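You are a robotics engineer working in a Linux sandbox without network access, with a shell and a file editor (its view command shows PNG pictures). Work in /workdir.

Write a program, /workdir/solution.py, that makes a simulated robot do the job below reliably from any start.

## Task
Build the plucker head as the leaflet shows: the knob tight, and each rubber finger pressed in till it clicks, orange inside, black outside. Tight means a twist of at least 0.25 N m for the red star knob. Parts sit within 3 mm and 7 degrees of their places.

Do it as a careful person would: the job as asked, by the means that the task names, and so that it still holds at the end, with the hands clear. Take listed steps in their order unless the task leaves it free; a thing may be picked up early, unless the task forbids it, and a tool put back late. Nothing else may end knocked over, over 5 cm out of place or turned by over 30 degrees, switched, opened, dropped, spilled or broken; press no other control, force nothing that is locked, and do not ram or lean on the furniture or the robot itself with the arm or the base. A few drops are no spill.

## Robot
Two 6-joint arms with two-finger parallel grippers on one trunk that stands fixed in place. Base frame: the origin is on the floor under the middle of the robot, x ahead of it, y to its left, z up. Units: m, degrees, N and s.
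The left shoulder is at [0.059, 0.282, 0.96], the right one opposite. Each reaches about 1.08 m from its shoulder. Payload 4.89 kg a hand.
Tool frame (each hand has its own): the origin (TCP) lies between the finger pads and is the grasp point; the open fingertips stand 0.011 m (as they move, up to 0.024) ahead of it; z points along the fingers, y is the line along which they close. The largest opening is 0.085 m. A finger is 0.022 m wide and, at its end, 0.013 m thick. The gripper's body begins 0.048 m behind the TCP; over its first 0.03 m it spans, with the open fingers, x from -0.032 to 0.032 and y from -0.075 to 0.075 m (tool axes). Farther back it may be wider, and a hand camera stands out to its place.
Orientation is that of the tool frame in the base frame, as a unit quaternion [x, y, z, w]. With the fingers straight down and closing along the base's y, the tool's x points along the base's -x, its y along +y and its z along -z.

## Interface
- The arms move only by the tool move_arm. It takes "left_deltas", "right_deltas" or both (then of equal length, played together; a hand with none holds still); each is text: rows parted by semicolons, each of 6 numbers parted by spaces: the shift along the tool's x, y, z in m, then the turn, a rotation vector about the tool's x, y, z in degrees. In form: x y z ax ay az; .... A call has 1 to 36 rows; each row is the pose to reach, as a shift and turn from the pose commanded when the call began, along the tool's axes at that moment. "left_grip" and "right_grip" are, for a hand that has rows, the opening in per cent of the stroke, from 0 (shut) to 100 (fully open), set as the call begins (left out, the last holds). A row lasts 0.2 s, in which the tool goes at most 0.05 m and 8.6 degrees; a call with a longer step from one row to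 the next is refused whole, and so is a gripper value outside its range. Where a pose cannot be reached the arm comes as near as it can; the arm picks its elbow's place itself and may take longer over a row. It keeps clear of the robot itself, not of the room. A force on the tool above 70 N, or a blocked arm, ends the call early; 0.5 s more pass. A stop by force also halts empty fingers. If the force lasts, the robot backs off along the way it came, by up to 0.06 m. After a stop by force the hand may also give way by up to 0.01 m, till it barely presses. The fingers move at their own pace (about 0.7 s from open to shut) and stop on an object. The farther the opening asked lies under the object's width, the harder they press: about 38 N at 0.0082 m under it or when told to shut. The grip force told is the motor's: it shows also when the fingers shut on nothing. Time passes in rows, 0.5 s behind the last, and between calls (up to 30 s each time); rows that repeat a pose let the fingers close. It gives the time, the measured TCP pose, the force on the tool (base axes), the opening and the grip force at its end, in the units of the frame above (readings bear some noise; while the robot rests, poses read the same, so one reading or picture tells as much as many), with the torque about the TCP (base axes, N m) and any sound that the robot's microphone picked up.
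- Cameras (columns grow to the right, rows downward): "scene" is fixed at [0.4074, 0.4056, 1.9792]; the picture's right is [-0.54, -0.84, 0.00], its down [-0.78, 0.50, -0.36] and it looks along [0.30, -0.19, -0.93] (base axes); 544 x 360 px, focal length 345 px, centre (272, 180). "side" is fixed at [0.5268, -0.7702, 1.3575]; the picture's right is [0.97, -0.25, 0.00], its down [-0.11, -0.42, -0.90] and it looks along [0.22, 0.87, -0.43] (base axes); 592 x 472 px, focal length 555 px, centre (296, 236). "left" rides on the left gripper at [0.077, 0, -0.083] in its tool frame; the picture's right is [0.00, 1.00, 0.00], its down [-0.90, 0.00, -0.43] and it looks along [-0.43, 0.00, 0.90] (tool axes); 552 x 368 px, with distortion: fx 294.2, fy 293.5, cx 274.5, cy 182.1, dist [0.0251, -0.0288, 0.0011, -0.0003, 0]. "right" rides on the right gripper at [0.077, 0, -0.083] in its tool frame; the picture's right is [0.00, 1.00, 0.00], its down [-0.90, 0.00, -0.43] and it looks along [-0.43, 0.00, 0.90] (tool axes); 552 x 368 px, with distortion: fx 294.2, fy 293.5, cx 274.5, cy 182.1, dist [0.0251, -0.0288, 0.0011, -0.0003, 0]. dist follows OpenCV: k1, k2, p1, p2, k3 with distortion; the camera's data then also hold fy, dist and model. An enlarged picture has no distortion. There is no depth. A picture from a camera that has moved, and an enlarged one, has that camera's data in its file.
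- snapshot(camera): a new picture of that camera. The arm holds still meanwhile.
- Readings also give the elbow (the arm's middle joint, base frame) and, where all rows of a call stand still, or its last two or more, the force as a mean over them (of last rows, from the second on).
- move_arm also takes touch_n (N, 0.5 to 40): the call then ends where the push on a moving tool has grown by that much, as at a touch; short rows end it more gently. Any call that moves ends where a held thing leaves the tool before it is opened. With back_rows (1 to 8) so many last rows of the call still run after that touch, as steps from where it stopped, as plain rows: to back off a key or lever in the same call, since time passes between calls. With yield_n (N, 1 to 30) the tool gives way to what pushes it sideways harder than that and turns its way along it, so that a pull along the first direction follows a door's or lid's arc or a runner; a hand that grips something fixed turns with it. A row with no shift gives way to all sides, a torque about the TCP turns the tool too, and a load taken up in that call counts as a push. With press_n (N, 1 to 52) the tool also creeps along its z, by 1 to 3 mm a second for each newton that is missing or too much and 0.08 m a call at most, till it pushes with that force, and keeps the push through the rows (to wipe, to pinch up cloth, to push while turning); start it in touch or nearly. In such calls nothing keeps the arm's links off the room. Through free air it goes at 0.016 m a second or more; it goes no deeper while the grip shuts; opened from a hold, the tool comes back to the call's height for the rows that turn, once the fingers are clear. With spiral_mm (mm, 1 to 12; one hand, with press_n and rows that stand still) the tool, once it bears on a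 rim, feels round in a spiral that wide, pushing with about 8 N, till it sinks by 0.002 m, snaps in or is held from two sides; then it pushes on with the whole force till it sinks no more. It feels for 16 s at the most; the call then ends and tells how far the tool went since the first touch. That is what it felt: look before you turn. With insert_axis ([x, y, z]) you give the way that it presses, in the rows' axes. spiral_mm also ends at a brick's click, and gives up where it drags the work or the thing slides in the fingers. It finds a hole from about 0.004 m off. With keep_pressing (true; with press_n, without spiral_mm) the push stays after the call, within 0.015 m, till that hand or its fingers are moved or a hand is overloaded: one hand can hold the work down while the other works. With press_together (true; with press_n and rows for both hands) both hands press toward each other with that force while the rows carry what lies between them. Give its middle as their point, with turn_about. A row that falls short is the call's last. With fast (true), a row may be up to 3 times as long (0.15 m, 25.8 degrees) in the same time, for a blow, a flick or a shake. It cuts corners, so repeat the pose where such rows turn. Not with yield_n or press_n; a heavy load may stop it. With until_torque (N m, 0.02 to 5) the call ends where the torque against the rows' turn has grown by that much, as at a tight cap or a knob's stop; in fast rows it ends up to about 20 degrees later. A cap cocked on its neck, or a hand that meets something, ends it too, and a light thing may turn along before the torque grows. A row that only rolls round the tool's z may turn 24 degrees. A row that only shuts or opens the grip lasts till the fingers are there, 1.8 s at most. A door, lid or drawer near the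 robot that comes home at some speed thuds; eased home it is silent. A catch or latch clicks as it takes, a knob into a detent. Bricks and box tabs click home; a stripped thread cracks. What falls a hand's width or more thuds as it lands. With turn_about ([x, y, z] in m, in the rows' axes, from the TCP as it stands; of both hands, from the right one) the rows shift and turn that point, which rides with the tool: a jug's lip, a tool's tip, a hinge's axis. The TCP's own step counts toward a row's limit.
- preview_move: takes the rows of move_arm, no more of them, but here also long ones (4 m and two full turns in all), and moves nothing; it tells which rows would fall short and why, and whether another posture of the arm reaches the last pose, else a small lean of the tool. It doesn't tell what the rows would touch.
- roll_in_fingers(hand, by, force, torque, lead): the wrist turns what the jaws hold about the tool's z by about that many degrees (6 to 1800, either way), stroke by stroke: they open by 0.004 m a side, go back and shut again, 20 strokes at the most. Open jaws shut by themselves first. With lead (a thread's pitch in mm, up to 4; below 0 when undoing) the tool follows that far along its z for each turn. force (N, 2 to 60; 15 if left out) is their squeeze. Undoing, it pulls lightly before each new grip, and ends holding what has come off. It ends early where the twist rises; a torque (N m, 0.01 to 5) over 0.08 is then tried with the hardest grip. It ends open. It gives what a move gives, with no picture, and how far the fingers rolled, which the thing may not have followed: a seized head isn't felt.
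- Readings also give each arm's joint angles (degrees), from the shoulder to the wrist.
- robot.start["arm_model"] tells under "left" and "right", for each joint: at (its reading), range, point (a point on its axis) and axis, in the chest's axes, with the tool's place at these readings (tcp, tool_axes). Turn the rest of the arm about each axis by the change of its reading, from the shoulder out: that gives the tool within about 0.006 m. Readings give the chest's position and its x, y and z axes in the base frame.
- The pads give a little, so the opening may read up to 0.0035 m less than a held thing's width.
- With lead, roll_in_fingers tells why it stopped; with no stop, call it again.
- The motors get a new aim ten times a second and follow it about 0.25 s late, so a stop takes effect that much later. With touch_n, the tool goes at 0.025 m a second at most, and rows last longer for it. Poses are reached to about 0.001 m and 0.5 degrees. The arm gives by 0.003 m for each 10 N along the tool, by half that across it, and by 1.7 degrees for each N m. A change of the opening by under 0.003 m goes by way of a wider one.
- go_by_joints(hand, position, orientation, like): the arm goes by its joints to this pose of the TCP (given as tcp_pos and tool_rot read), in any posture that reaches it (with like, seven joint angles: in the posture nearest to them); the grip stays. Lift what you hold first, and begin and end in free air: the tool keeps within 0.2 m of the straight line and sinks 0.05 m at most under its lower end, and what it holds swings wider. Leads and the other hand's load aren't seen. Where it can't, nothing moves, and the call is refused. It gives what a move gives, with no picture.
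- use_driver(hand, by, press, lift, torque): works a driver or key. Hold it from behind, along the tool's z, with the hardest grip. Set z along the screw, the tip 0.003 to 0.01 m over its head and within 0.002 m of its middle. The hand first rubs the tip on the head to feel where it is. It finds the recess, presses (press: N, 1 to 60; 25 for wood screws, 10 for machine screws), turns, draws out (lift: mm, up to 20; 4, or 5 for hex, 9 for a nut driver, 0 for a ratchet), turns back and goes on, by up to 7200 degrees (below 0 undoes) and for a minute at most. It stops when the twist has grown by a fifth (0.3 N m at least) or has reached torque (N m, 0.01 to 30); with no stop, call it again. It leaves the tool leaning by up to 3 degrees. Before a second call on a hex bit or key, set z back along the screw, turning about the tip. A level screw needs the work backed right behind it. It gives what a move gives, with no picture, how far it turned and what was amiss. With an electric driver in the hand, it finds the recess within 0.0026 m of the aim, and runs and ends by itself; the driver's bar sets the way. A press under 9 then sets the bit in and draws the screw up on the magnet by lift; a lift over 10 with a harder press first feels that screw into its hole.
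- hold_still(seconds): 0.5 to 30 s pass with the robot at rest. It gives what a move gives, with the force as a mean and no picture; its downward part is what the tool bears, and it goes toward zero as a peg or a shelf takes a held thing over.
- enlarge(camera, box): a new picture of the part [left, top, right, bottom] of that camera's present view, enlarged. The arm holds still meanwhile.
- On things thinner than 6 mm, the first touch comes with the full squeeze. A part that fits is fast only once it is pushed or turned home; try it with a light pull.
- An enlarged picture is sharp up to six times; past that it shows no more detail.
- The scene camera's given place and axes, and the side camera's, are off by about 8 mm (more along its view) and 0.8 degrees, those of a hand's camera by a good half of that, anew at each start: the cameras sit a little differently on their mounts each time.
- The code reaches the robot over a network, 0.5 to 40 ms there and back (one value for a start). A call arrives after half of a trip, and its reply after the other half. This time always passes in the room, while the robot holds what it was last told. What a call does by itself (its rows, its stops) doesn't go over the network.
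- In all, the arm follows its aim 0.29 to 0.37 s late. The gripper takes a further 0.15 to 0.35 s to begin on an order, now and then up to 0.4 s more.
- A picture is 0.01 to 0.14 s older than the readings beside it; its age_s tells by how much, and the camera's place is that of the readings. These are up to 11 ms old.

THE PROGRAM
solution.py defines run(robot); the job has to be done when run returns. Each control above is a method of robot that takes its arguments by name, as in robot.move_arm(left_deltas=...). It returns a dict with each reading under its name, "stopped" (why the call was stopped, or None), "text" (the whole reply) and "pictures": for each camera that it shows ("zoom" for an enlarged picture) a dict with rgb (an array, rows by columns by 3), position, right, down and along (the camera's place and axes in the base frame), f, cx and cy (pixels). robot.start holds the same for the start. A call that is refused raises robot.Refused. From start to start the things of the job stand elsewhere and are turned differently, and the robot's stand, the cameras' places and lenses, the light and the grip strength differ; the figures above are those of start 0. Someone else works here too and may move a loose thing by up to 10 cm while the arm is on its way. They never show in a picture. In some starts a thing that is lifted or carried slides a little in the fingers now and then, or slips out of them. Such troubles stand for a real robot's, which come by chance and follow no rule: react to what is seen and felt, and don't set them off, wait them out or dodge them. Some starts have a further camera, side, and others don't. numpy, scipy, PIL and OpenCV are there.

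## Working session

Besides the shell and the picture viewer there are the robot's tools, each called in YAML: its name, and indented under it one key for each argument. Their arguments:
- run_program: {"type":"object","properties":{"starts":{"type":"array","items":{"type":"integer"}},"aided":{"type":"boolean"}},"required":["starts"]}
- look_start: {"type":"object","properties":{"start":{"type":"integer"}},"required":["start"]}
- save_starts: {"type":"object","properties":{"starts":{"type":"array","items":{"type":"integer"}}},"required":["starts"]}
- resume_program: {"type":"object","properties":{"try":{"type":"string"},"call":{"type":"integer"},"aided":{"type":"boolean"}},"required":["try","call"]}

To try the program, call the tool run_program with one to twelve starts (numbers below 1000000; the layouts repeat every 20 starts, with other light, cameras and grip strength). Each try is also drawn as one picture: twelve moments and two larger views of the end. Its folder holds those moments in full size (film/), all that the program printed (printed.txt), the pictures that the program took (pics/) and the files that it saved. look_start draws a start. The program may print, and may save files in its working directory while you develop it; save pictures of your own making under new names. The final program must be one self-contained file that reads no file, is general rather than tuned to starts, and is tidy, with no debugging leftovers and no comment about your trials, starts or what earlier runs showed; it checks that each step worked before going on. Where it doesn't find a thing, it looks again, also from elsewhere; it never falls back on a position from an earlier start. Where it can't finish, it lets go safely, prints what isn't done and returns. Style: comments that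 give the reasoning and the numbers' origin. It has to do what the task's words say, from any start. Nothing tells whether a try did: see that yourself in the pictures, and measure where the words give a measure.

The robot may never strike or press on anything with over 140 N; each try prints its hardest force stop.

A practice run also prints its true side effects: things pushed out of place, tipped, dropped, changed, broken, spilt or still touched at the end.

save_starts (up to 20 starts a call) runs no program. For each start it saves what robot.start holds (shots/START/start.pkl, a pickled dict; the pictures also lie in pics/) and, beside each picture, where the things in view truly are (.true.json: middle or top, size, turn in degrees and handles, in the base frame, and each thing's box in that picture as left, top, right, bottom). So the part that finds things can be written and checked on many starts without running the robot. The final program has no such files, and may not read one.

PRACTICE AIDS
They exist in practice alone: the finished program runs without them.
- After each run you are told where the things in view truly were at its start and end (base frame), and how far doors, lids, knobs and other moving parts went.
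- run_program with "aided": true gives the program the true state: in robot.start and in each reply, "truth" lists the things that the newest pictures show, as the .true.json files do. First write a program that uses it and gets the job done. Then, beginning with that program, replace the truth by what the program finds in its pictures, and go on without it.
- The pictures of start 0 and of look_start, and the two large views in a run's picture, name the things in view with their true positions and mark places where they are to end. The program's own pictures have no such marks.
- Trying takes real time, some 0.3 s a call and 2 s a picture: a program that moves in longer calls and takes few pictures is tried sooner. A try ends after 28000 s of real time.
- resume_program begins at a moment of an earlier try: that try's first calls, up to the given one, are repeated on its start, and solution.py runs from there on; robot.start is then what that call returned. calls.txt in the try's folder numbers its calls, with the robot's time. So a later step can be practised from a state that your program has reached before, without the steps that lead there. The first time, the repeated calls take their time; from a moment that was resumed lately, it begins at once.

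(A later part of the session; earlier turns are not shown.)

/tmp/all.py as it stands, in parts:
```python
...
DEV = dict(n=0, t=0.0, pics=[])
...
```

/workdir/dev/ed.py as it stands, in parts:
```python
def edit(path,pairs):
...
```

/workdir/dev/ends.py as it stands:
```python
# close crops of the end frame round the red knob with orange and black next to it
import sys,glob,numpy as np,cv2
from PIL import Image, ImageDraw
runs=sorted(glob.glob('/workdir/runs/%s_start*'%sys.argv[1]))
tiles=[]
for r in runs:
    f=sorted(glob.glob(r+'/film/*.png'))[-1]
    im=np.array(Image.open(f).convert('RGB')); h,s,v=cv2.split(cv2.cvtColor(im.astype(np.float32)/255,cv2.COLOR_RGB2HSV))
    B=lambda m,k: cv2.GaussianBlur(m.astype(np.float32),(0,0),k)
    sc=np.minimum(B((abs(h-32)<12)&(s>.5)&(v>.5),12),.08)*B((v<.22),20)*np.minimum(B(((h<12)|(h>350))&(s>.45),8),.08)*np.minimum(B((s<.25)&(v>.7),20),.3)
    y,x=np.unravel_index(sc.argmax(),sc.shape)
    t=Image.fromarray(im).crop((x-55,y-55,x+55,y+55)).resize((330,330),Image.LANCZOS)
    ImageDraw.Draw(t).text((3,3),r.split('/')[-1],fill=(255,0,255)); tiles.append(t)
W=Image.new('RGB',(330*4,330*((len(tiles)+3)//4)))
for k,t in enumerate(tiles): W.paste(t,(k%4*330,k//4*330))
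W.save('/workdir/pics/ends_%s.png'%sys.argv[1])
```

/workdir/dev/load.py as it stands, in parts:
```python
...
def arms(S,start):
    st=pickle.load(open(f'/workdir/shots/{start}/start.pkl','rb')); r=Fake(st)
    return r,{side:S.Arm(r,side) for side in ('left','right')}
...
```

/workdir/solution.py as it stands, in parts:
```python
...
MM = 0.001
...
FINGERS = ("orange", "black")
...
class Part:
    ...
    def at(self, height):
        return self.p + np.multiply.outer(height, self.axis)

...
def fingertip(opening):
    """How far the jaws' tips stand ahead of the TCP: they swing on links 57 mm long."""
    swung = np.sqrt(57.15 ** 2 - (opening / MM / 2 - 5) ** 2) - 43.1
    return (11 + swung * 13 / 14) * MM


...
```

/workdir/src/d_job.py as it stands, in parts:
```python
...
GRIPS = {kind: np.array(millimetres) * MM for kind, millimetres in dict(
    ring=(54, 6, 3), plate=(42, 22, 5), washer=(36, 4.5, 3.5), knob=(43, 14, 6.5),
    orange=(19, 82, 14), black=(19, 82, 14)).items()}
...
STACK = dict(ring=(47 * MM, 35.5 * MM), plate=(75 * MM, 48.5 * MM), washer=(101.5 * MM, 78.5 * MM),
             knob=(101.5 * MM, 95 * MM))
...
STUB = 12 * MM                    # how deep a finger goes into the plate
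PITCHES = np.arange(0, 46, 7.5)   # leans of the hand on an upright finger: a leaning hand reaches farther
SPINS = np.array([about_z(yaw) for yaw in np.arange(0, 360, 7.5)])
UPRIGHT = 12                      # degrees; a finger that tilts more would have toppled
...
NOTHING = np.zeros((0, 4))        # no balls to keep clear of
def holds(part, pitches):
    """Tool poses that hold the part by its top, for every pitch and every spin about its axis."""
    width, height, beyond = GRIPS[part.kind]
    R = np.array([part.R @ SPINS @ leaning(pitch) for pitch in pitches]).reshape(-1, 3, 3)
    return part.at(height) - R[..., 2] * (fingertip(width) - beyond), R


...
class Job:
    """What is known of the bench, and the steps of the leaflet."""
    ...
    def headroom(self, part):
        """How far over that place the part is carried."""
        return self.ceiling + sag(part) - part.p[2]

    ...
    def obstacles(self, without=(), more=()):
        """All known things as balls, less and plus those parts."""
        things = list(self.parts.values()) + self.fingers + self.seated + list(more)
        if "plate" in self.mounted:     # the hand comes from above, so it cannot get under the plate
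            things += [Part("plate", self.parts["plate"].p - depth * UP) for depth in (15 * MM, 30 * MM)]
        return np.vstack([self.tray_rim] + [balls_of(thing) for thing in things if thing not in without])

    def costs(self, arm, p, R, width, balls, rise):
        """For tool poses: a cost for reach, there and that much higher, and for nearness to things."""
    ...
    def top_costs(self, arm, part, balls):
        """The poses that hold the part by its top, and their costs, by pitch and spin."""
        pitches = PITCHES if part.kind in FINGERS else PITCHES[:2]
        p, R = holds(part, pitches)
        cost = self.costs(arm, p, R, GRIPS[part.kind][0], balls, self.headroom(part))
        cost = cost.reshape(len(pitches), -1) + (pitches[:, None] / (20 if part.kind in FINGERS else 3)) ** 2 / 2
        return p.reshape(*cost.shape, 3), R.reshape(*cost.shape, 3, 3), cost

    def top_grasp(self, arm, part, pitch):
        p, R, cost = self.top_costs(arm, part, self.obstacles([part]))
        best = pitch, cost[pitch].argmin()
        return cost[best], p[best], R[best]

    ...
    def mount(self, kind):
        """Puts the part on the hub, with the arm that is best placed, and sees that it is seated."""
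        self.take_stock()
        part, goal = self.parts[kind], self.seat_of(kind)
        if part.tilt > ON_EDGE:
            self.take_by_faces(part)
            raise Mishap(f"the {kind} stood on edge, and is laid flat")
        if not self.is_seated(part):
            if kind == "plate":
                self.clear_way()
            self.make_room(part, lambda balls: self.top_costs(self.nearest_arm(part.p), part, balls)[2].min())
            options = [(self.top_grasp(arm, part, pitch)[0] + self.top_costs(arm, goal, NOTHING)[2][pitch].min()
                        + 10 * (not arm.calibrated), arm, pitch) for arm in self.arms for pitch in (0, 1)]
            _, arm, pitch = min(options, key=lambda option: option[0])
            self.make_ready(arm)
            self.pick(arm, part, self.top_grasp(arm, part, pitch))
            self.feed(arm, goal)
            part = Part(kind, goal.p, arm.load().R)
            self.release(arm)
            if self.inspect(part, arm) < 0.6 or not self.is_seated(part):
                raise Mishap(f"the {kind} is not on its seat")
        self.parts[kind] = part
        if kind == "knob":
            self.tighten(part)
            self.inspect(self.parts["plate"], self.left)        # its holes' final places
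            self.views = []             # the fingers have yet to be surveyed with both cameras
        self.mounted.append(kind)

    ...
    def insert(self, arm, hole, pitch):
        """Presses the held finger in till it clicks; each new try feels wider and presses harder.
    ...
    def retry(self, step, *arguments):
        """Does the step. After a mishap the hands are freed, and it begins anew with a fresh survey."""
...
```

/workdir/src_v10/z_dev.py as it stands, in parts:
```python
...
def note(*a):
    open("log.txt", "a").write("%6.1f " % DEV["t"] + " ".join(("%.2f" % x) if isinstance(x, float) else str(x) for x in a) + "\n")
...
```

View /workdir/pics/ends_062.png

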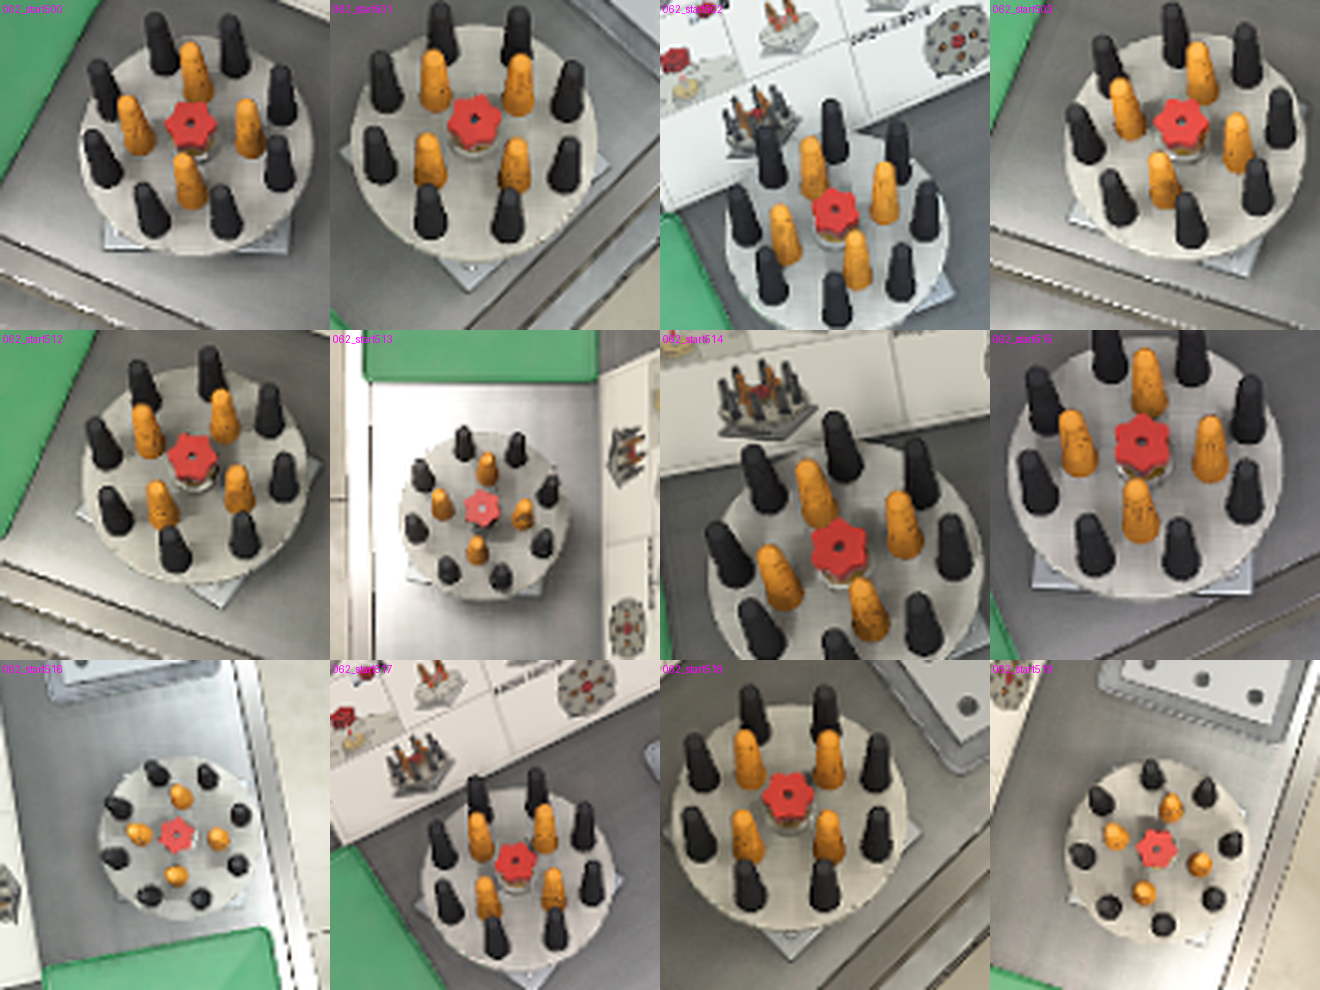

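run_program:
  starts: [504,505,506,507,508,509,510,511,521,533,537,539]

```text
start 504: the program ran to its end; ended at 945 s after 451 calls; force stops 0; side effects: none; picture: runs/063_start504/film.png
truly, at the start (base frame, m): plucker hub middle [0.757, 0.173, 0.891], turned 97.0 degrees; blue seal ring middle [0.687, 0.56, 0.85], turned -90.0 degrees; white finger plate middle [0.832, 0.475, 0.859], turned -70.0 degrees; brass washer middle [0.629, 0.399, 0.844], turned 13.0 degrees; red star knob middle [0.668, 0.482, 0.855], turned 5.0 degrees; black rubber finger middle [0.7, -0.03, 0.894], turned -90.0 degrees; black rubber finger middle [0.748, -0.288, 0.888], turned -42.0 degrees; black rubber finger middle [0.824, 0.051, 0.888], turned 103.0 degrees; black rubber finger middle [0.905, -0.065, 0.87], turned -87.0 degrees; black rubber finger middle [0.655, -0.296, 0.888], turned 43.0 degrees; black rubber finger middle [0.629, -0.104, 0.888], turned -93.0 degrees; black rubber finger middle [0.762, -0.03, 0.894], turned -124.0 degrees; black rubber finger middle [0.629, -0.156, 0.888], turned -174.0 degrees; orange rubber finger middle [0.633, 0.061, 0.888], turned 42.0 degrees; orange rubber finger middle [0.701, -0.21, 0.894], turned -125.0 degrees; orange rubber finger middle [0.827, -0.329, 0.888], turned 3.0 degrees
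truly, at the end (base frame, m): plucker hub middle [0.757, 0.172, 0.891], turned 97.0 degrees; blue seal ring middle [0.756, 0.172, 0.882], turned -135.0 degrees; white finger plate middle [0.756, 0.172, 0.903], turned -84.0 degrees; brass washer middle [0.756, 0.172, 0.923], turned 7.0 degrees; red star knob middle [0.757, 0.172, 0.938], turned -105.0 degrees; black rubber finger middle [0.719, 0.239, 0.939], turned -75.0 degrees; black rubber finger middle [0.735, 0.098, 0.939], turned 3.0 degrees; black rubber finger middle [0.689, 0.135, 0.939], turned 110.0 degrees; black rubber finger middle [0.777, 0.246, 0.939], turned -42.0 degrees; black rubber finger middle [0.682, 0.193, 0.939], turned 65.0 degrees; black rubber finger middle [0.824, 0.209, 0.939], turned -34.0 degrees; black rubber finger middle [0.794, 0.105, 0.939], turned -117.0 degrees; black rubber finger middle [0.83, 0.151, 0.939], turned -167.0 degrees; orange rubber finger middle [0.802, 0.177, 0.939], turned 49.0 degrees; orange rubber finger middle [0.761, 0.126, 0.939], turned -95.0 degrees; orange rubber finger middle [0.711, 0.167, 0.939], turned 33.0 degrees
The plucker head is built.

start 505: the program ran to its end; ended at 1085 s after 490 calls; force stops 0; side effects: none; picture: runs/063_start505/film.png
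truly, at the start (base frame, m): plucker hub middle [0.779, 0.113, 0.891], turned -174.0 degrees; blue seal ring middle [0.7, 0.63, 0.846], turned 146.0 degrees; white finger plate middle [0.882, 0.425, 0.859], turned -70.0 degrees; brass washer middle [0.681, 0.274, 0.844], turned 169.0 degrees; red star knob middle [0.907, 0.219, 0.85], turned -85.0 degrees; black rubber finger middle [0.676, -0.245, 0.888], turned 139.0 degrees; black rubber finger middle [0.96, -0.158, 0.855], turned 88.0 degrees; black rubber finger middle [0.674, -0.162, 0.888], turned -123.0 degrees; black rubber finger middle [0.812, -0.14, 0.894], turned -90.0 degrees; black rubber finger middle [0.795, -0.358, 0.888], turned 92.0 degrees; black rubber finger middle [0.826, 0.248, 0.888], turned -107.0 degrees; black rubber finger middle [0.905, 0.017, 0.888], turned -8.0 degrees; black rubber finger middle [0.809, -0.011, 0.888], turned 15.0 degrees; orange rubber finger middle [0.738, -0.382, 0.888], turned -99.0 degrees; orange rubber finger middle [0.904, 0.139, 0.888], turned 95.0 degrees; orange rubber finger middle [0.712, -0.332, 0.888], turned 119.0 degrees
truly, at the end (base frame, m): plucker hub middle [0.779, 0.112, 0.891], turned -174.0 degrees; blue seal ring middle [0.779, 0.113, 0.882], turned 101.0 degrees; white finger plate middle [0.779, 0.112, 0.903], turned -84.0 degrees; brass washer middle [0.78, 0.113, 0.923], turned 148.0 degrees; red star knob middle [0.779, 0.112, 0.938], turned -172.0 degrees; black rubber finger middle [0.847, 0.15, 0.939], turned -126.0 degrees; black rubber finger middle [0.801, 0.186, 0.939], turned -177.0 degrees; black rubber finger middle [0.853, 0.091, 0.939], turned -123.0 degrees; black rubber finger middle [0.816, 0.045, 0.939],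 turned -90.0 degrees; black rubber finger middle [0.712, 0.075, 0.939], turned 129.0 degrees; black rubber finger middle [0.742, 0.18, 0.939], turned -145.0 degrees; black rubber finger middle [0.758, 0.039, 0.939], turned -1.0 degrees; black rubber finger middle [0.705, 0.134, 0.939], turned -68.0 degrees; orange rubber finger middle [0.784, 0.067, 0.939], turned -48.0 degrees; orange rubber finger middle [0.825, 0.117, 0.939], turned 94.0 degrees; orange rubber finger middle [0.734, 0.107, 0.939], turned 156.0 degrees
the plate part left the left hand
The plucker head is built.

start 506: the program ran to its end; ended at 1046 s after 487 calls; force stops 0; side effects: none; picture: runs/063_start506/film.png
truly, at the start (base frame, m): plucker hub middle [0.731, 0.08, 0.891], turned 91.0 degrees; blue seal ring middle [0.687, 0.41, 0.85], turned -90.0 degrees; white finger plate middle [0.832, 0.325, 0.859], turned -70.0 degrees; brass washer middle [0.671, 0.51, 0.844], turned 57.0 degrees; red star knob middle [0.687, 0.243, 0.854], turned -90.0 degrees; black rubber finger middle [0.771, -0.038, 0.888], turned -142.0 degrees; black rubber finger middle [0.691, -0.098, 0.888], turned -115.0 degrees; black rubber finger middle [0.631, -0.148, 0.888], turned -93.0 degrees; black rubber finger middle [0.85, 0.024, 0.888], turned -122.0 degrees; black rubber finger middle [0.752, -0.431, 0.888], turned -8.0 degrees; black rubber finger middle [0.804, -0.169, 0.894], turned -78.0 degrees; black rubber finger middle [0.759, -0.09, 0.888], turned -28.0 degrees; black rubber finger middle [0.709, -0.439, 0.888], turned -94.0 degrees; orange rubber finger middle [0.668, -0.04, 0.888], turned 14.0 degrees; orange rubber finger middle [0.839, -0.413, 0.888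], turned -81.0 degrees; orange rubber finger middle [0.848, -0.058, 0.888], turned 22.0 degrees
truly, at the end (base frame, m): plucker hub middle [0.731, 0.08, 0.891], turned 91.0 degrees; blue seal ring middle [0.731, 0.081, 0.882], turned -130.0 degrees; white finger plate middle [0.732, 0.08, 0.903], turned -89.0 degrees; brass washer middle [0.732, 0.081, 0.923], turned 1.0 degrees; red star knob middle [0.731, 0.08, 0.938], turned -116.0 degrees; black rubber finger middle [0.761, 0.152, 0.939], turned -164.0 degrees; black rubber finger middle [0.702, 0.151, 0.939], turned -92.0 degrees; black rubber finger middle [0.803, 0.111, 0.939], turned -18.0 degrees; black rubber finger middle [0.661, 0.05, 0.939], turned -174.0 degrees; black rubber finger middle [0.703, 0.009, 0.939], turned 30.0 degrees; black rubber finger middle [0.66, 0.109, 0.939], turned -100.0 degrees; black rubber finger middle [0.803, 0.052, 0.939], turned -51.0 degrees; black rubber finger middle [0.762, 0.01, 0.939], turned -86.0 degrees; orange rubber finger middle [0.778, 0.081, 0.939], turned 28.0 degrees; orange rubber finger middle [0.686, 0.08, 0.939], turned -46.0 degrees; orange rubber finger middle [0.731, 0.126, 0.939], turned 169.0 degrees
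the orange part left the right hand
The plucker head is built.

start 507: the program ran to its end; ended at 983 s after 446 calls; force stops 0; side effects: none; picture: runs/063_start507/film.png
truly, at the start (base frame, m): plucker hub middle [0.79, 0.1, 0.891], turned 166.0 degrees; blue seal ring middle [0.687, 0.46, 0.85], turned -90.0 degrees; white finger plate middle [0.832, 0.375, 0.859], turned -70.0 degrees; brass washer middle [0.638, 0.527, 0.844], turned -176.0 degrees; red star knob middle [0.687, 0.293, 0.854], turned -90.0 degrees; black rubber finger middle [0.802, -0.429, 0.888], turned 123.0 degrees; black rubber finger middle [0.905, -0.14, 0.87], turned 36.0 degrees; black rubber finger middle [0.703, -0.379, 0.888], turned 71.0 degrees; black rubber finger middle [0.842, -0.05, 0.888], turned 19.0 degrees; black rubber finger middle [0.624, -0.015, 0.888], turned -116.0 degrees; black rubber finger middle [0.623, -0.132, 0.888], turned -119.0 degrees; black rubber finger middle [0.773, -0.076, 0.888], turned 159.0 degrees; black rubber finger middle [0.625, -0.31, 0.888], turned 7.0 degrees; orange rubber finger middle [0.627, 0.101, 0.888], turned 36.0 degrees; orange rubber finger middle [0.678, -0.06, 0.888], turned 54.0 degrees; orange rubber finger middle [0.665, -0.437, 0.888], turned 89.0 degrees
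truly, at the end (base frame, m): plucker hub middle [0.79, 0.1, 0.891], turned 166.0 degrees; blue seal ring middle [0.791, 0.1, 0.882], turned -143.0 degrees; white finger plate middle [0.79, 0.099, 0.903], turned -104.0 degrees; brass washer middle [0.79, 0.1, 0.923], turned -160.0 degrees; red star knob middle [0.79, 0.1, 0.938], turned -135.0 degrees; black rubber finger middle [0.744, 0.037, 0.939], turned 160.0 degrees; black rubber finger middle [0.728, 0.145, 0.939], turned -14.0 degrees; black rubber finger middle [0.714, 0.088, 0.939], turned 108.0 degrees; black rubber finger middle [0.866, 0.111, 0.939], turned 54.0 degrees; black rubber finger middle [0.778, 0.176, 0.939], turned -101.0 degrees; black rubber finger middle [0.835, 0.162, 0.939], turned -82.0 degrees; black rubber finger middle [0.801, 0.023, 0.939], turned 152.0 degrees; black rubber finger middle [0.852, 0.054, 0.939], turned -15.0 degrees; orange rubber finger middle [0.745, 0.11, 0.939], turned 36.0 degrees; orange rubber finger middle [0.834, 0.089, 0.939], turned 69.0 degrees; orange rubber finger middle [0.779, 0.055, 0.939], turned 134.0 degrees
The plucker head is built.

start 508: the program ran to its end; ended at 974 s after 429 calls; force stops 0; side effects: none; picture: runs/063_start508/film.png
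truly, at the start (base frame, m): plucker hub middle [0.795, 0.002, 0.891], turned 0.0 degrees; blue seal ring middle [0.687, 0.41, 0.85], turned -90.0 degrees; white finger plate middle [0.832, 0.325, 0.859], turned -70.0 degrees; brass washer middle [0.626, 0.292, 0.844], turned 61.0 degrees; red star knob middle [0.661, 0.129, 0.85], turned 170.0 degrees; black rubber finger middle [0.744, -0.115, 0.888], turned -173.0 degrees; black rubber finger middle [0.68, -0.116, 0.888], turned -132.0 degrees; black rubber finger middle [0.639, -0.254, 0.888], turned -57.0 degrees; black rubber finger middle [0.762, -0.24, 0.894], turned -90.0 degrees; black rubber finger middle [0.847, -0.425, 0.888], turned 146.0 degrees; black rubber finger middle [0.824, -0.18, 0.894], turned -90.0 degrees; black rubber finger middle [0.701, -0.18, 0.894], turned 41.0 degrees; black rubber finger middle [0.791, -0.418, 0.888], turned 114.0 degrees; orange rubber finger middle [0.641, 0.027, 0.888], turned -101.0 degrees; orange rubber finger middle [0.856, -0.112, 0.888], turned 0.0 degrees; orange rubber finger middle [0.788, -0.478, 0.888], turned -154.0 degrees
truly, at the end (base frame, m): plucker hub middle [0.795, 0.002, 0.891], turned 0.0 degrees; blue seal ring middle [0.794, 0.002, 0.882], turned -150.0 degrees; white finger plate middle [0.794, 0.002, 0.903], turned -90.0 degrees; brass washer middle [0.795, 0.002, 0.923], turned 39.0 degrees; red star knob middle [0.795, 0.002, 0.938], turned 144.0 degrees; black rubber finger middle [0.865, 0.031, 0.939], turned -135.0 degrees; black rubber finger middle [0.765, 0.073, 0.939], turned -109.0 degrees; black rubber finger middle [0.865, -0.028, 0.939], turned -72.0 degrees; black rubber finger middle [0.765, -0.069, 0.939],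 turned -76.0 degrees; black rubber finger middle [0.824, 0.073, 0.939], turned -172.0 degrees; black rubber finger middle [0.824, -0.069, 0.939], turned -120.0 degrees; black rubber finger middle [0.723, 0.031, 0.939], turned 18.0 degrees; black rubber finger middle [0.723, -0.028, 0.939], turned 152.0 degrees; orange rubber finger middle [0.794, 0.048, 0.939], turned -101.0 degrees; orange rubber finger middle [0.84, 0.002, 0.939], turned 45.0 degrees; orange rubber finger middle [0.794, -0.044, 0.939], turned -124.0 degrees
The plucker head is built.

start 509: the program ran to its end; ended at 898 s after 417 calls; force stops 0; side effects: none; picture: runs/063_start509/film.png
truly, at the start (base frame, m): plucker hub middle [0.798, 0.119, 0.891], turned 10.0 degrees; blue seal ring middle [0.687, 0.46, 0.85], turned -90.0 degrees; white finger plate middle [0.832, 0.375, 0.859], turned -70.0 degrees; brass washer middle [0.627, 0.412, 0.844], turned -2.0 degrees; red star knob middle [0.633, 0.31, 0.853], turned 10.0 degrees; black rubber finger middle [0.713, -0.01, 0.888], turned -83.0 degrees; black rubber finger middle [0.813, -0.406, 0.888], turned 78.0 degrees; black rubber finger middle [0.628, -0.082, 0.888], turned 2.0 degrees; black rubber finger middle [0.812, -0.042, 0.888], turned 20.0 degrees; black rubber finger middle [0.705, -0.439, 0.888], turned -166.0 degrees; black rubber finger middle [0.668, 0.056, 0.888], turned -15.0 degrees; black rubber finger middle [0.824, -0.19, 0.894], turned -90.0 degrees; black rubber finger middle [0.824, -0.25, 0.894], turned -90.0 degrees; orange rubber finger middle [0.737, -0.063, 0.888], turned -2.0 degrees; orange rubber finger middle [0.637, -0.337, 0.888], turned 177.0 degrees; orange rubber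 finger middle [0.762, -0.25, 0.894], turned -90.0 degrees
truly, at the end (base frame, m): plucker hub middle [0.798, 0.119, 0.891], turned 10.0 degrees; blue seal ring middle [0.798, 0.119, 0.882], turned -143.0 degrees; white finger plate middle [0.799, 0.119, 0.903], turned -80.0 degrees; brass washer middle [0.799, 0.12, 0.923], turned -17.0 degrees; red star knob middle [0.798, 0.119, 0.938], turned -42.0 degrees; black rubber finger middle [0.864, 0.16, 0.939], turned -15.0 degrees; black rubber finger middle [0.724, 0.136, 0.939], turned 77.0 degrees; black rubber finger middle [0.84, 0.054, 0.939], turned 17.0 degrees; black rubber finger middle [0.874, 0.102, 0.939], turned 5.0 degrees; black rubber finger middle [0.734, 0.078, 0.939], turned -121.0 degrees; black rubber finger middle [0.816, 0.194, 0.939], turned 23.0 degrees; black rubber finger middle [0.758, 0.184, 0.939], turned -68.0 degrees; black rubber finger middle [0.782, 0.044, 0.939], turned -68.0 degrees; orange rubber finger middle [0.844, 0.127, 0.939], turned -2.0 degrees; orange rubber finger middle [0.807, 0.074, 0.939], turned -153.0 degrees; orange rubber finger middle [0.754, 0.111, 0.939], turned -53.0 degrees
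The plucker head is built.

start 510: the program ran to its end; ended at 955 s after 458 calls; force stops 0; side effects: none; picture: runs/063_start510/film.png
truly, at the start (base frame, m): plucker hub middle [0.704, -0.01, 0.891], turned -78.0 degrees; blue seal ring middle [0.776, 0.464, 0.846], turned -126.0 degrees; white finger plate middle [0.832, 0.275, 0.859], turned -70.0 degrees; brass washer middle [0.62, 0.211, 0.844], turned 152.0 degrees; red star knob middle [0.687, 0.193, 0.854], turned -90.0 degrees; black rubber finger middle [0.697, -0.231, 0.894], turned -78.0 degrees; black rubber finger middle [0.839, -0.464, 0.888], turned 39.0 degrees; black rubber finger middle [0.638, -0.397, 0.888], turned -17.0 degrees; black rubber finger middle [0.765, -0.142, 0.888], turned 64.0 degrees; black rubber finger middle [0.934, -0.336, 0.855], turned -76.0 degrees; black rubber finger middle [0.847, -0.074, 0.888], turned -56.0 degrees; black rubber finger middle [0.83, -0.264, 0.894], turned -78.0 degrees; black rubber finger middle [0.894, -0.148, 0.859], turned 115.0 degrees; orange rubber finger middle [0.624, -0.222, 0.888], turned -80.0 degrees; orange rubber finger middle [0.847, 0.061, 0.888], turned -98.0 degrees; orange rubber finger middle [0.63, -0.323, 0.888], turned 155.0 degrees
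truly, at the end (base frame, m): plucker hub middle [0.704, -0.01, 0.891], turned -78.0 degrees; blue seal ring middle [0.704, -0.009, 0.882], turned 167.0 degrees; white finger plate middle [0.704, -0.01, 0.903], turned -78.0 degrees; brass washer middle [0.705, -0.01, 0.923], turned 138.0 degrees; red star knob middle [0.704, -0.01, 0.938], turned -147.0 degrees; black rubber finger middle [0.748, -0.073, 0.939], turned -78.0 degrees; black rubber finger middle [0.69, -0.085, 0.939], turned 69.0 degrees; black rubber finger middle [0.641, -0.053, 0.939], turned 20.0 degrees; black rubber finger middle [0.661, 0.054, 0.939], turned 57.0 degrees; black rubber finger middle [0.78, -0.024, 0.939], turned -38.0 degrees; black rubber finger middle [0.768, 0.034, 0.939], turned -26.0 degrees; black rubber finger middle [0.718, 0.066, 0.939], turned -48.0 degrees; black rubber finger middle [0.629, 0.004, 0.939], turned 131.0 degrees; orange rubber finger middle [0.695, 0.035, 0.939], turned -65.0 degrees; orange rubber finger middle [0.749, 0.0, 0.939], turned -105.0 degrees; orange rubber finger middle [0.659, -0.019, 0.939], turned 178.0 degrees
The plucker head is built.

start 511: the program ran to its end; ended at 718 s after 354 calls; force stops 0; side effects: none; picture: runs/063_start511/film.png
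truly, at the start (base frame, m): plucker hub middle [0.838, 0.138, 0.891], turned 82.0 degrees; blue seal ring middle [0.737, 0.51, 0.85], turned -90.0 degrees; white finger plate middle [0.882, 0.425, 0.859], turned -70.0 degrees; brass washer middle [0.897, 0.622, 0.844], turned 30.0 degrees; red star knob middle [0.682, 0.351, 0.853], turned -166.0 degrees; black rubber finger middle [0.689, 0.024, 0.888], turned 178.0 degrees; black rubber finger middle [0.68, -0.169, 0.888], turned -122.0 degrees; black rubber finger middle [0.679, -0.277, 0.888], turned 15.0 degrees; black rubber finger middle [0.96, -0.279, 0.855], turned 102.0 degrees; black rubber finger middle [0.888, -0.337, 0.888], turned -98.0 degrees; black rubber finger middle [0.689, -0.353, 0.888], turned 96.0 degrees; black rubber finger middle [0.874, -0.14, 0.894], turned -90.0 degrees; black rubber finger middle [0.915, 0.004, 0.854], turned -22.0 degrees; orange rubber finger middle [0.825, -0.395, 0.888], turned 109.0 degrees; orange rubber finger middle [0.835, -0.014, 0.888], turned -80.0 degrees; orange rubber finger middle [0.678, -0.082, 0.888], turned 107.0 degrees
truly, at the end (base frame, m): plucker hub middle [0.838, 0.138, 0.891], turned 82.0 degrees; blue seal ring middle [0.839, 0.138, 0.882], turned 121.0 degrees; white finger plate middle [0.837, 0.137, 0.904], turned -98.0 degrees; brass washer middle [0.959, 0.667, 0.844], turned 33.0 degrees; red star knob middle [0.682, 0.351, 0.853], turned -166.0 degrees; black rubber finger middle [0.689, 0.024, 0.888], turned 178.0 degrees; black rubber finger middle [0.68, -0.169, 0.888], turned -122.0 degrees; black rubber finger middle [0.679, -0.277, 0.888], turned 15.0 degrees; black rubber finger middle [0.96, -0.279, 0.855], turned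 102.0 degrees; black rubber finger middle [0.888, -0.337, 0.888], turned -98.0 degrees; black rubber finger middle [0.689, -0.353, 0.888], turned 96.0 degrees; black rubber finger middle [0.874, -0.14, 0.894], turned -90.0 degrees; black rubber finger middle [0.915, 0.004, 0.854], turned -22.0 degrees; orange rubber finger middle [0.825, -0.395, 0.888], turned 109.0 degrees; orange rubber finger middle [0.835, -0.014, 0.888], turned -80.0 degrees; orange rubber finger middle [0.678, -0.082, 0.888], turned 107.0 degrees
the jaws did not close on the washer part alone
the washer part is out of reach
the washer part is out of reach
the washer part is out of reach
the washer part is out of reach
the washer part is out of reach
the washer part is out of reach
the washer part is out of reach
the washer part is out of reach
the washer part is out of reach
Giving up after 10 tries. Not done: washer, knob, 4 orange finger(s), 8 black finger(s)

start 521: the program ran to its end; ended at 887 s after 401 calls; force stops 0; side effects: none; picture: runs/063_start521/film.png
truly, at the start (base frame, m): plucker hub middle [0.73, 0.073, 0.891], turned -93.0 degrees; blue seal ring middle [0.687, 0.46, 0.85], turned -90.0 degrees; white finger plate middle [0.832, 0.375, 0.859], turned -70.0 degrees; brass washer middle [0.628, 0.368, 0.844], turned -127.0 degrees; red star knob middle [0.653, 0.226, 0.853], turned -38.0 degrees; black rubber finger middle [0.858, -0.017, 0.888], turned 137.0 degrees; black rubber finger middle [0.637, -0.243, 0.888], turned -113.0 degrees; black rubber finger middle [0.642, -0.347, 0.888], turned -161.0 degrees; black rubber finger middle [0.785, -0.369, 0.888], turned -24.0 degrees; black rubber finger middle [0.762, -0.31, 0.894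], turned -90.0 degrees; black rubber finger middle [0.632, -0.079, 0.888], turned 79.0 degrees; black rubber finger middle [0.824, -0.19, 0.894], turned -90.0 degrees; black rubber finger middle [0.709, -0.076, 0.888], turned 6.0 degrees; orange rubber finger middle [0.835, -0.386, 0.888], turned -86.0 degrees; orange rubber finger middle [0.772, -0.075, 0.888], turned -137.0 degrees; orange rubber finger middle [0.762, -0.25, 0.894], turned -90.0 degrees
truly, at the end (base frame, m): plucker hub middle [0.73, 0.073, 0.891], turned -93.0 degrees; blue seal ring middle [0.73, 0.073, 0.882], turned -150.0 degrees; white finger plate middle [0.73, 0.073, 0.903], turned -93.0 degrees; brass washer middle [0.73, 0.073, 0.923], turned -149.0 degrees; red star knob middle [0.73, 0.073, 0.938], turned -71.0 degrees; black rubber finger middle [0.803, 0.098, 0.939], turned 160.0 degrees; black rubber finger middle [0.799, 0.039, 0.939], turned -128.0 degrees; black rubber finger middle [0.696, 0.003, 0.939], turned -127.0 degrees; black rubber finger middle [0.661, 0.106, 0.939], turned -24.0 degrees; black rubber finger middle [0.657, 0.047, 0.939], turned -67.0 degrees; black rubber finger middle [0.763, 0.142, 0.939], turned 109.0 degrees; black rubber finger middle [0.755, 0.0, 0.939], turned -112.0 degrees; black rubber finger middle [0.705, 0.145, 0.939], turned 7.0 degrees; orange rubber finger middle [0.776, 0.07, 0.939], turned -56.0 degrees; orange rubber finger middle [0.733, 0.119, 0.939], turned -122.0 degrees; orange rubber finger middle [0.727, 0.027, 0.939], turned -67.0 degrees
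The plucker head is built.

start 533: the program ran to its end; ended at 1004 s after 481 calls; force stops 0; side effects: none; picture: runs/063_start533/film.png
truly, at the start (base frame, m): plucker hub middle [0.819, 0.093, 0.891], turned 81.0 degrees; blue seal ring middle [0.725, 0.489, 0.85], turned -92.0 degrees; white finger plate middle [0.867, 0.399, 0.859], turned -72.0 degrees; brass washer middle [0.719, 0.404, 0.848], turned -92.0 degrees; red star knob middle [0.676, 0.199, 0.85], turned 82.0 degrees; black rubber finger middle [0.672, -0.265, 0.888], turned 3.0 degrees; black rubber finger middle [0.679, -0.206, 0.888], turned 120.0 degrees; black rubber finger middle [0.945, -0.129, 0.882], turned 41.0 degrees; black rubber finger middle [0.765, -0.389, 0.888], turned 129.0 degrees; black rubber finger middle [0.726, -0.062, 0.888], turned 20.0 degrees; black rubber finger middle [0.674, -0.039, 0.888], turned 166.0 degrees; black rubber finger middle [0.812, -0.034, 0.888], turned 160.0 degrees; black rubber finger middle [0.874, -0.25, 0.894], turned -90.0 degrees; orange rubber finger middle [0.689, 0.089, 0.888], turned -68.0 degrees; orange rubber finger middle [0.703, -0.389, 0.888], turned 172.0 degrees; orange rubber finger middle [0.675, -0.137, 0.888], turned 66.0 degrees
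truly, at the end (base frame, m): plucker hub middle [0.819, 0.093, 0.891], turned 81.0 degrees; blue seal ring middle [0.819, 0.093, 0.882], turned -60.0 degrees; white finger plate middle [0.819, 0.094, 0.903], turned -99.0 degrees; brass washer middle [0.818, 0.094, 0.923], turned -116.0 degrees; red star knob middle [0.819, 0.093, 0.938], turned 42.0 degrees; black rubber finger middle [0.885, 0.053, 0.939], turned 3.0 degrees; black rubber finger middle [0.837, 0.019, 0.939], turned 113.0 degrees; black rubber finger middle [0.753, 0.134, 0.939], turned 6.0 degrees; black rubber finger middle [0.779, 0.028, 0.939], turned 159.0 degrees; black rubber finger middle [0.859, 0.159, 0.939], turned 66.0 degrees; black rubber finger middle [0.801, 0.168, 0.939], turned -179.0 degrees; black rubber finger middle [0.894, 0.111, 0.939], turned 169.0 degrees; black rubber finger middle [0.744, 0.076, 0.939], turned -60.0 degrees; orange rubber finger middle [0.826, 0.139, 0.939], turned -60.0 degrees; orange rubber finger middle [0.774, 0.101, 0.939], turned -150.0 degrees; orange rubber finger middle [0.864, 0.086, 0.939], turned 81.0 degrees
the plate part left the left hand
The plucker head is built.

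start 537: the program ran to its end; ended at 1075 s after 513 calls; force stops 0; side effects: none; picture: runs/063_start537/film.png
truly, at the start (base frame, m): plucker hub middle [0.905, 0.212, 0.891], turned 110.0 degrees; blue seal ring middle [0.791, 0.559, 0.85], turned -91.0 degrees; white finger plate middle [0.933, 0.47, 0.859], turned -71.0 degrees; brass washer middle [0.863, 0.682, 0.844], turned -155.0 degrees; red star knob middle [0.768, 0.411, 0.855], turned -104.0 degrees; black rubber finger middle [0.8, -0.03, 0.894], turned -90.0 degrees; black rubber finger middle [0.739, -0.018, 0.888], turned -160.0 degrees; black rubber finger middle [0.785, 0.041, 0.888], turned -7.0 degrees; black rubber finger middle [0.875, 0.04, 0.888], turned -179.0 degrees; black rubber finger middle [0.912, -0.294, 0.889], turned -170.0 degrees; black rubber finger middle [0.742, -0.085, 0.888], turned -52.0 degrees; black rubber finger middle [0.922, 0.061, 0.888], turned -98.0 degrees; black rubber finger middle [0.808, -0.288, 0.888], turned -145.0 degrees; orange rubber finger middle [0.725, -0.147, 0.888], turned 173.0 degrees; orange rubber finger middle [0.739, -0.285, 0.888], turned 58.0 degrees; orange rubber finger middle [0.725, -0.199, 0.888], turned -146.0 degrees
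truly, at the end (base frame, m): plucker hub middle [0.905, 0.212, 0.891], turned 110.0 degrees; blue seal ring middle [0.905, 0.212, 0.882], turned -121.0 degrees; white finger plate middle [0.905, 0.212, 0.903], turned -70.0 degrees; brass washer middle [0.905, 0.213, 0.923], turned 157.0 degrees; red star knob middle [0.905, 0.212, 0.938], turned 167.0 degrees; black rubber finger middle [0.902, 0.135, 0.939], turned -45.0 degrees; black rubber finger middle [0.853, 0.269, 0.939], turned -137.0 degrees; black rubber finger middle [0.828, 0.215, 0.939], turned 0.0 degrees; black rubber finger middle [0.982, 0.208, 0.939], turned 166.0 degrees; black rubber finger middle [0.908, 0.289, 0.939], turned -87.0 degrees; black rubber finger middle [0.957, 0.155, 0.939], turned -59.0 degrees; black rubber finger middle [0.962, 0.264, 0.939], turned 173.0 degrees; black rubber finger middle [0.848, 0.16, 0.939], turned -101.0 degrees; orange rubber finger middle [0.889, 0.255, 0.939], turned -164.0 degrees; orange rubber finger middle [0.948, 0.228, 0.939], turned 88.0 degrees; orange rubber finger middle [0.921, 0.169, 0.939], turned -116.0 degrees
the black finger slides in the jaws
The plucker head is built.

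start 539: the program ran to its end; ended at 1231 s after 532 calls; force stops 0; side effects: none; picture: runs/063_start539/film.png
truly, at the start (base frame, m): plucker hub middle [0.747, 0.02, 0.891], turned -90.0 degrees; blue seal ring middle [0.704, 0.521, 0.846], turned -148.0 degrees; white finger plate middle [0.832, 0.325, 0.859], turned -70.0 degrees; brass washer middle [0.648, 0.341, 0.849], turned -150.0 degrees; red star knob middle [0.63, 0.193, 0.853], turned 70.0 degrees; black rubber finger middle [0.751, -0.118, 0.888], turned 155.0 degrees; black rubber finger middle [0.624, -0.231, 0.888], turned 53.0 degrees; black rubber finger middle [0.625, -0.334, 0.888], turned -1.0 degrees; black rubber finger middle [0.67, -0.09, 0.888], turned 101.0 degrees; black rubber finger middle [0.825, -0.36, 0.894], turned 139.0 degrees; black rubber finger middle [0.816, -0.092, 0.888], turned 99.0 degrees; black rubber finger middle [0.857, 0.013, 0.888], turned 93.0 degrees; black rubber finger middle [0.824, -0.3, 0.894], turned -90.0 degrees; orange rubber finger middle [0.642, -0.158, 0.888], turned -80.0 degrees; orange rubber finger middle [0.634, -0.035, 0.888], turned 104.0 degrees; orange rubber finger middle [0.845, -0.476, 0.888], turned -43.0 degrees
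truly, at the end (base frame, m): plucker hub middle [0.747, 0.02, 0.891], turned -90.0 degrees; blue seal ring middle [0.747, 0.019, 0.882], turned 168.0 degrees; white finger plate middle [0.747, 0.02, 0.903], turned -90.0 degrees; brass washer middle [0.746, 0.02, 0.923], turned 166.0 degrees; red star knob middle [0.747, 0.02, 0.938], turned 1.0 degrees; black rubber finger middle [0.818, 0.05, 0.939], turned 178.0 degrees; black rubber finger middle [0.819, -0.009, 0.939], turned 46.0 degrees; black rubber finger middle [0.676, 0.049, 0.939], turned -8.0 degrees; black rubber finger middle [0.777, -0.051, 0.939], turned 78.0 degrees; black rubber finger middle [0.676, -0.01, 0.939], turned 177.0 degrees; black rubber finger middle [0.776, 0.091, 0.939], turned 136.0 degrees; black rubber finger middle [0.717, 0.091, 0.939], turned 108.0 degrees; black rubber finger middle [0.718, -0.051, 0.939], turned -75.0 degrees; orange rubber finger middle [0.793, 0.02, 0.939], turned -66.0 degrees; orange rubber finger middle [0.747, 0.066, 0.939], turned 97.0 degrees; orange rubber finger middle [0.748, -0.026, 0.939], turned -5.0 degrees
something came up with the washer part
The plucker head is built.
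```

```bash
cd /workdir && python3 dev/ends.py 063; awk '$2>150 && $2<260' runs/063_start511/calls.txt | tr '\n' ';' | cut -c1-2500; ls runs/063_start511/pics | grep png | sed -n 20,50p | tr '\n' ' '
```

```text
86 165.9 s move_arm;87 168.2 s move_arm;88 169.4 s move_arm;89 170.5 s move_arm;90 172.2 s move_arm;91 172.2 s enlarge;92 174.4 s move_arm;93 174.4 s enlarge;94 178.1 s move_arm;95 179.3 s move_arm;96 179.3 s enlarge;97 180.5 s move_arm;98 183.0 s move_arm;99 184.7 s move_arm;100 186.4 s move_arm;101 187.8 s move_arm;102 188.7 s move_arm;103 189.8 s move_arm;104 191.7 s move_arm;105 191.7 s enlarge;106 193.7 s move_arm;107 193.7 s enlarge;108 195.6 s move_arm;109 195.6 s enlarge;110 197.6 s move_arm;111 198.6 s move_arm;112 198.6 s enlarge;113 200.6 s move_arm;114 201.6 s move_arm;115 201.6 s enlarge;116 203.6 s move_arm;117 203.6 s enlarge;118 205.7 s move_arm;119 205.7 s enlarge;120 207.9 s move_arm;121 207.9 s enlarge;122 211.6 s move_arm;123 211.6 s enlarge;124 213.8 s move_arm;125 213.8 s enlarge;126 217.4 s move_arm;127 217.4 s enlarge;128 219.5 s move_arm;129 219.6 s enlarge;130 250.4 s move_arm;131 251.3 s move_arm;132 253.6 s move_arm;133 253.6 s enlarge;134 255.5 s move_arm;135 255.5 s enlarge;136 257.4 s move_arm;137 258.5 s move_arm;138 258.5 s enlarge;
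043_zoom.png 046_zoom.png 048_zoom.png 051_zoom.png 055_zoom.png 065_zoom.png 068_zoom.png 080_zoom.png 083_zoom.png 086_zoom.png 094_zoom.png 098_zoom.png 111_zoom.png 113_zoom.png 117_zoom.png 127_zoom.png 129_zoom.png 131_zoom.png 135_zoom.png 138_zoom.png 140_zoom.png 142_zoom.png 144_zoom.png 147_zoom.png 149_zoom.png 151_zoom.png 153_zoom.png 158_zoom.png 160_zoom.png 163_zoom.png 165_zoom.png 
```

View /workdir/runs/063_start511/film.png

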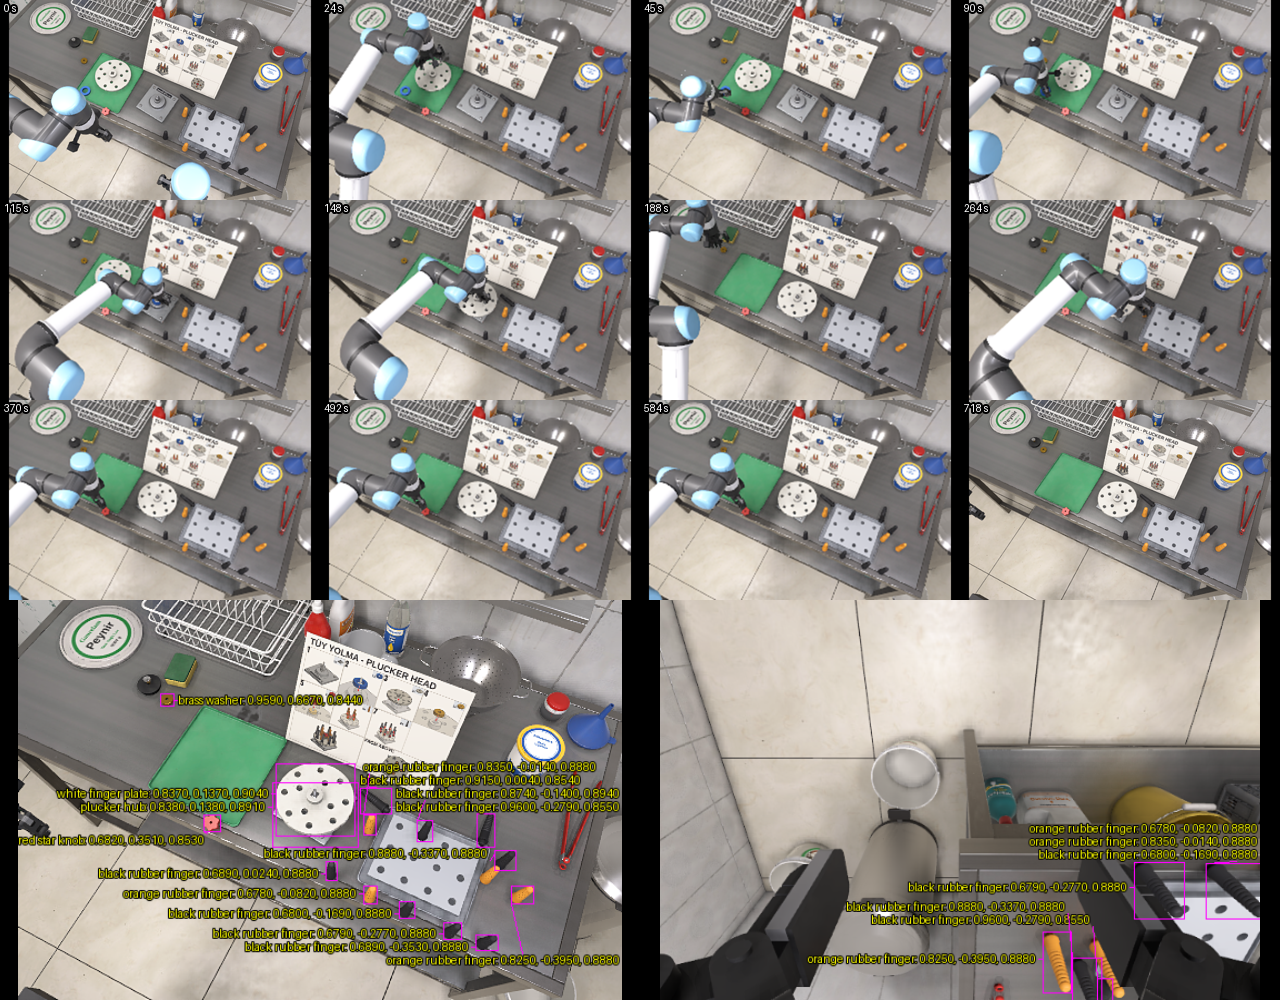

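```bash
cd /workdir && rm -rf src_v10 && cp -r src src_v10 && python3 - <<'EOF'
import sys
sys.path.insert(0,'dev')
from ed import edit
edit('src/d_job.py',[
('''PITCHES = np.arange(0, 46, 7.5)   # leans of the hand on an upright finger: a leaning hand reaches farther
''','''PITCHES = np.arange(0, 46, 7.5)   # leans of the hand on an upright part: a leaning hand reaches farther
'''),
('''    return part.at(height) - R[..., 2] * (fingertip(width) - beyond), R
''','''    p = part.at(height) - R[..., 2] * (fingertip(width) - beyond)
    if part.kind not in FINGERS:        # a leaning pad bears near its lower corner, which then just clears the bench
        p += (R[..., 0] @ part.axis)[:, None] * (12 * MM * R[..., 0] - 2 * MM * part.axis)
    return p, R
'''),
('''        pitches = PITCHES if part.kind in FINGERS else PITCHES[:2]
        p, R = holds(part, pitches)
        cost = self.costs(arm, p, R, GRIPS[part.kind][0], balls, self.headroom(part))
        cost = cost.reshape(len(pitches), -1) + (pitches[:, None] / (20 if part.kind in FINGERS else 3)) ** 2 / 2
''','''        p, R = holds(part, PITCHES)
        cost = self.costs(arm, p, R, GRIPS[part.kind][0], balls, self.headroom(part)).reshape(len(PITCHES), -1)
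        # A lean leaves the pads less of a flat part, so there it goes no farther than reach demands.
        cost += ((PITCHES / 28) ** 2 if part.kind in FINGERS else (PITCHES / 5.6) ** 4)[:, None]
'''),
('''            options = [(self.top_grasp(arm, part, pitch)[0] + self.top_costs(arm, goal, NOTHING)[2][pitch].min()
                        + 10 * (not arm.calibrated), arm, pitch) for arm in self.arms for pitch in (0, 1)]
            _, arm, pitch = min(options, key=lambda option: option[0])
''','''            cost = np.array([self.top_costs(arm, part, self.obstacles([part]))[2].min(1) + 10 * (not arm.calibrated)
                             + self.top_costs(arm, goal, NOTHING)[2].min(1) for arm in self.arms])
            side, pitch = np.unravel_index(cost.argmin(), cost.shape)
            note("MOUNT", kind, side, pitch, cost)  #DEV
            arm = self.arms[side]
'''),
])
EOF
cat > exp/lean.py <<'EOF'


# ---- practice only: stop after the knob; force a lean on the flat parts (not at 511) ----
import os
START = int(os.getcwd().split("start")[-1]) if "start" in os.getcwd() else 0
def build(self):
    for kind in STACK:
        self.retry(self.mount, kind)
Job.build = build
_top = Job.top_costs
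def top_costs(self, arm, part, balls):
    p, R, cost = _top(self, arm, part, balls)
    if part.kind not in FINGERS and START != 511:
        cost[:2 + START // 20 % 3] += 5000
    return p, R, cost
Job.top_costs = top_costs
EOF
python3 build.py && cat exp/lean.py >> solution.py
```

```text
1835 lines
```

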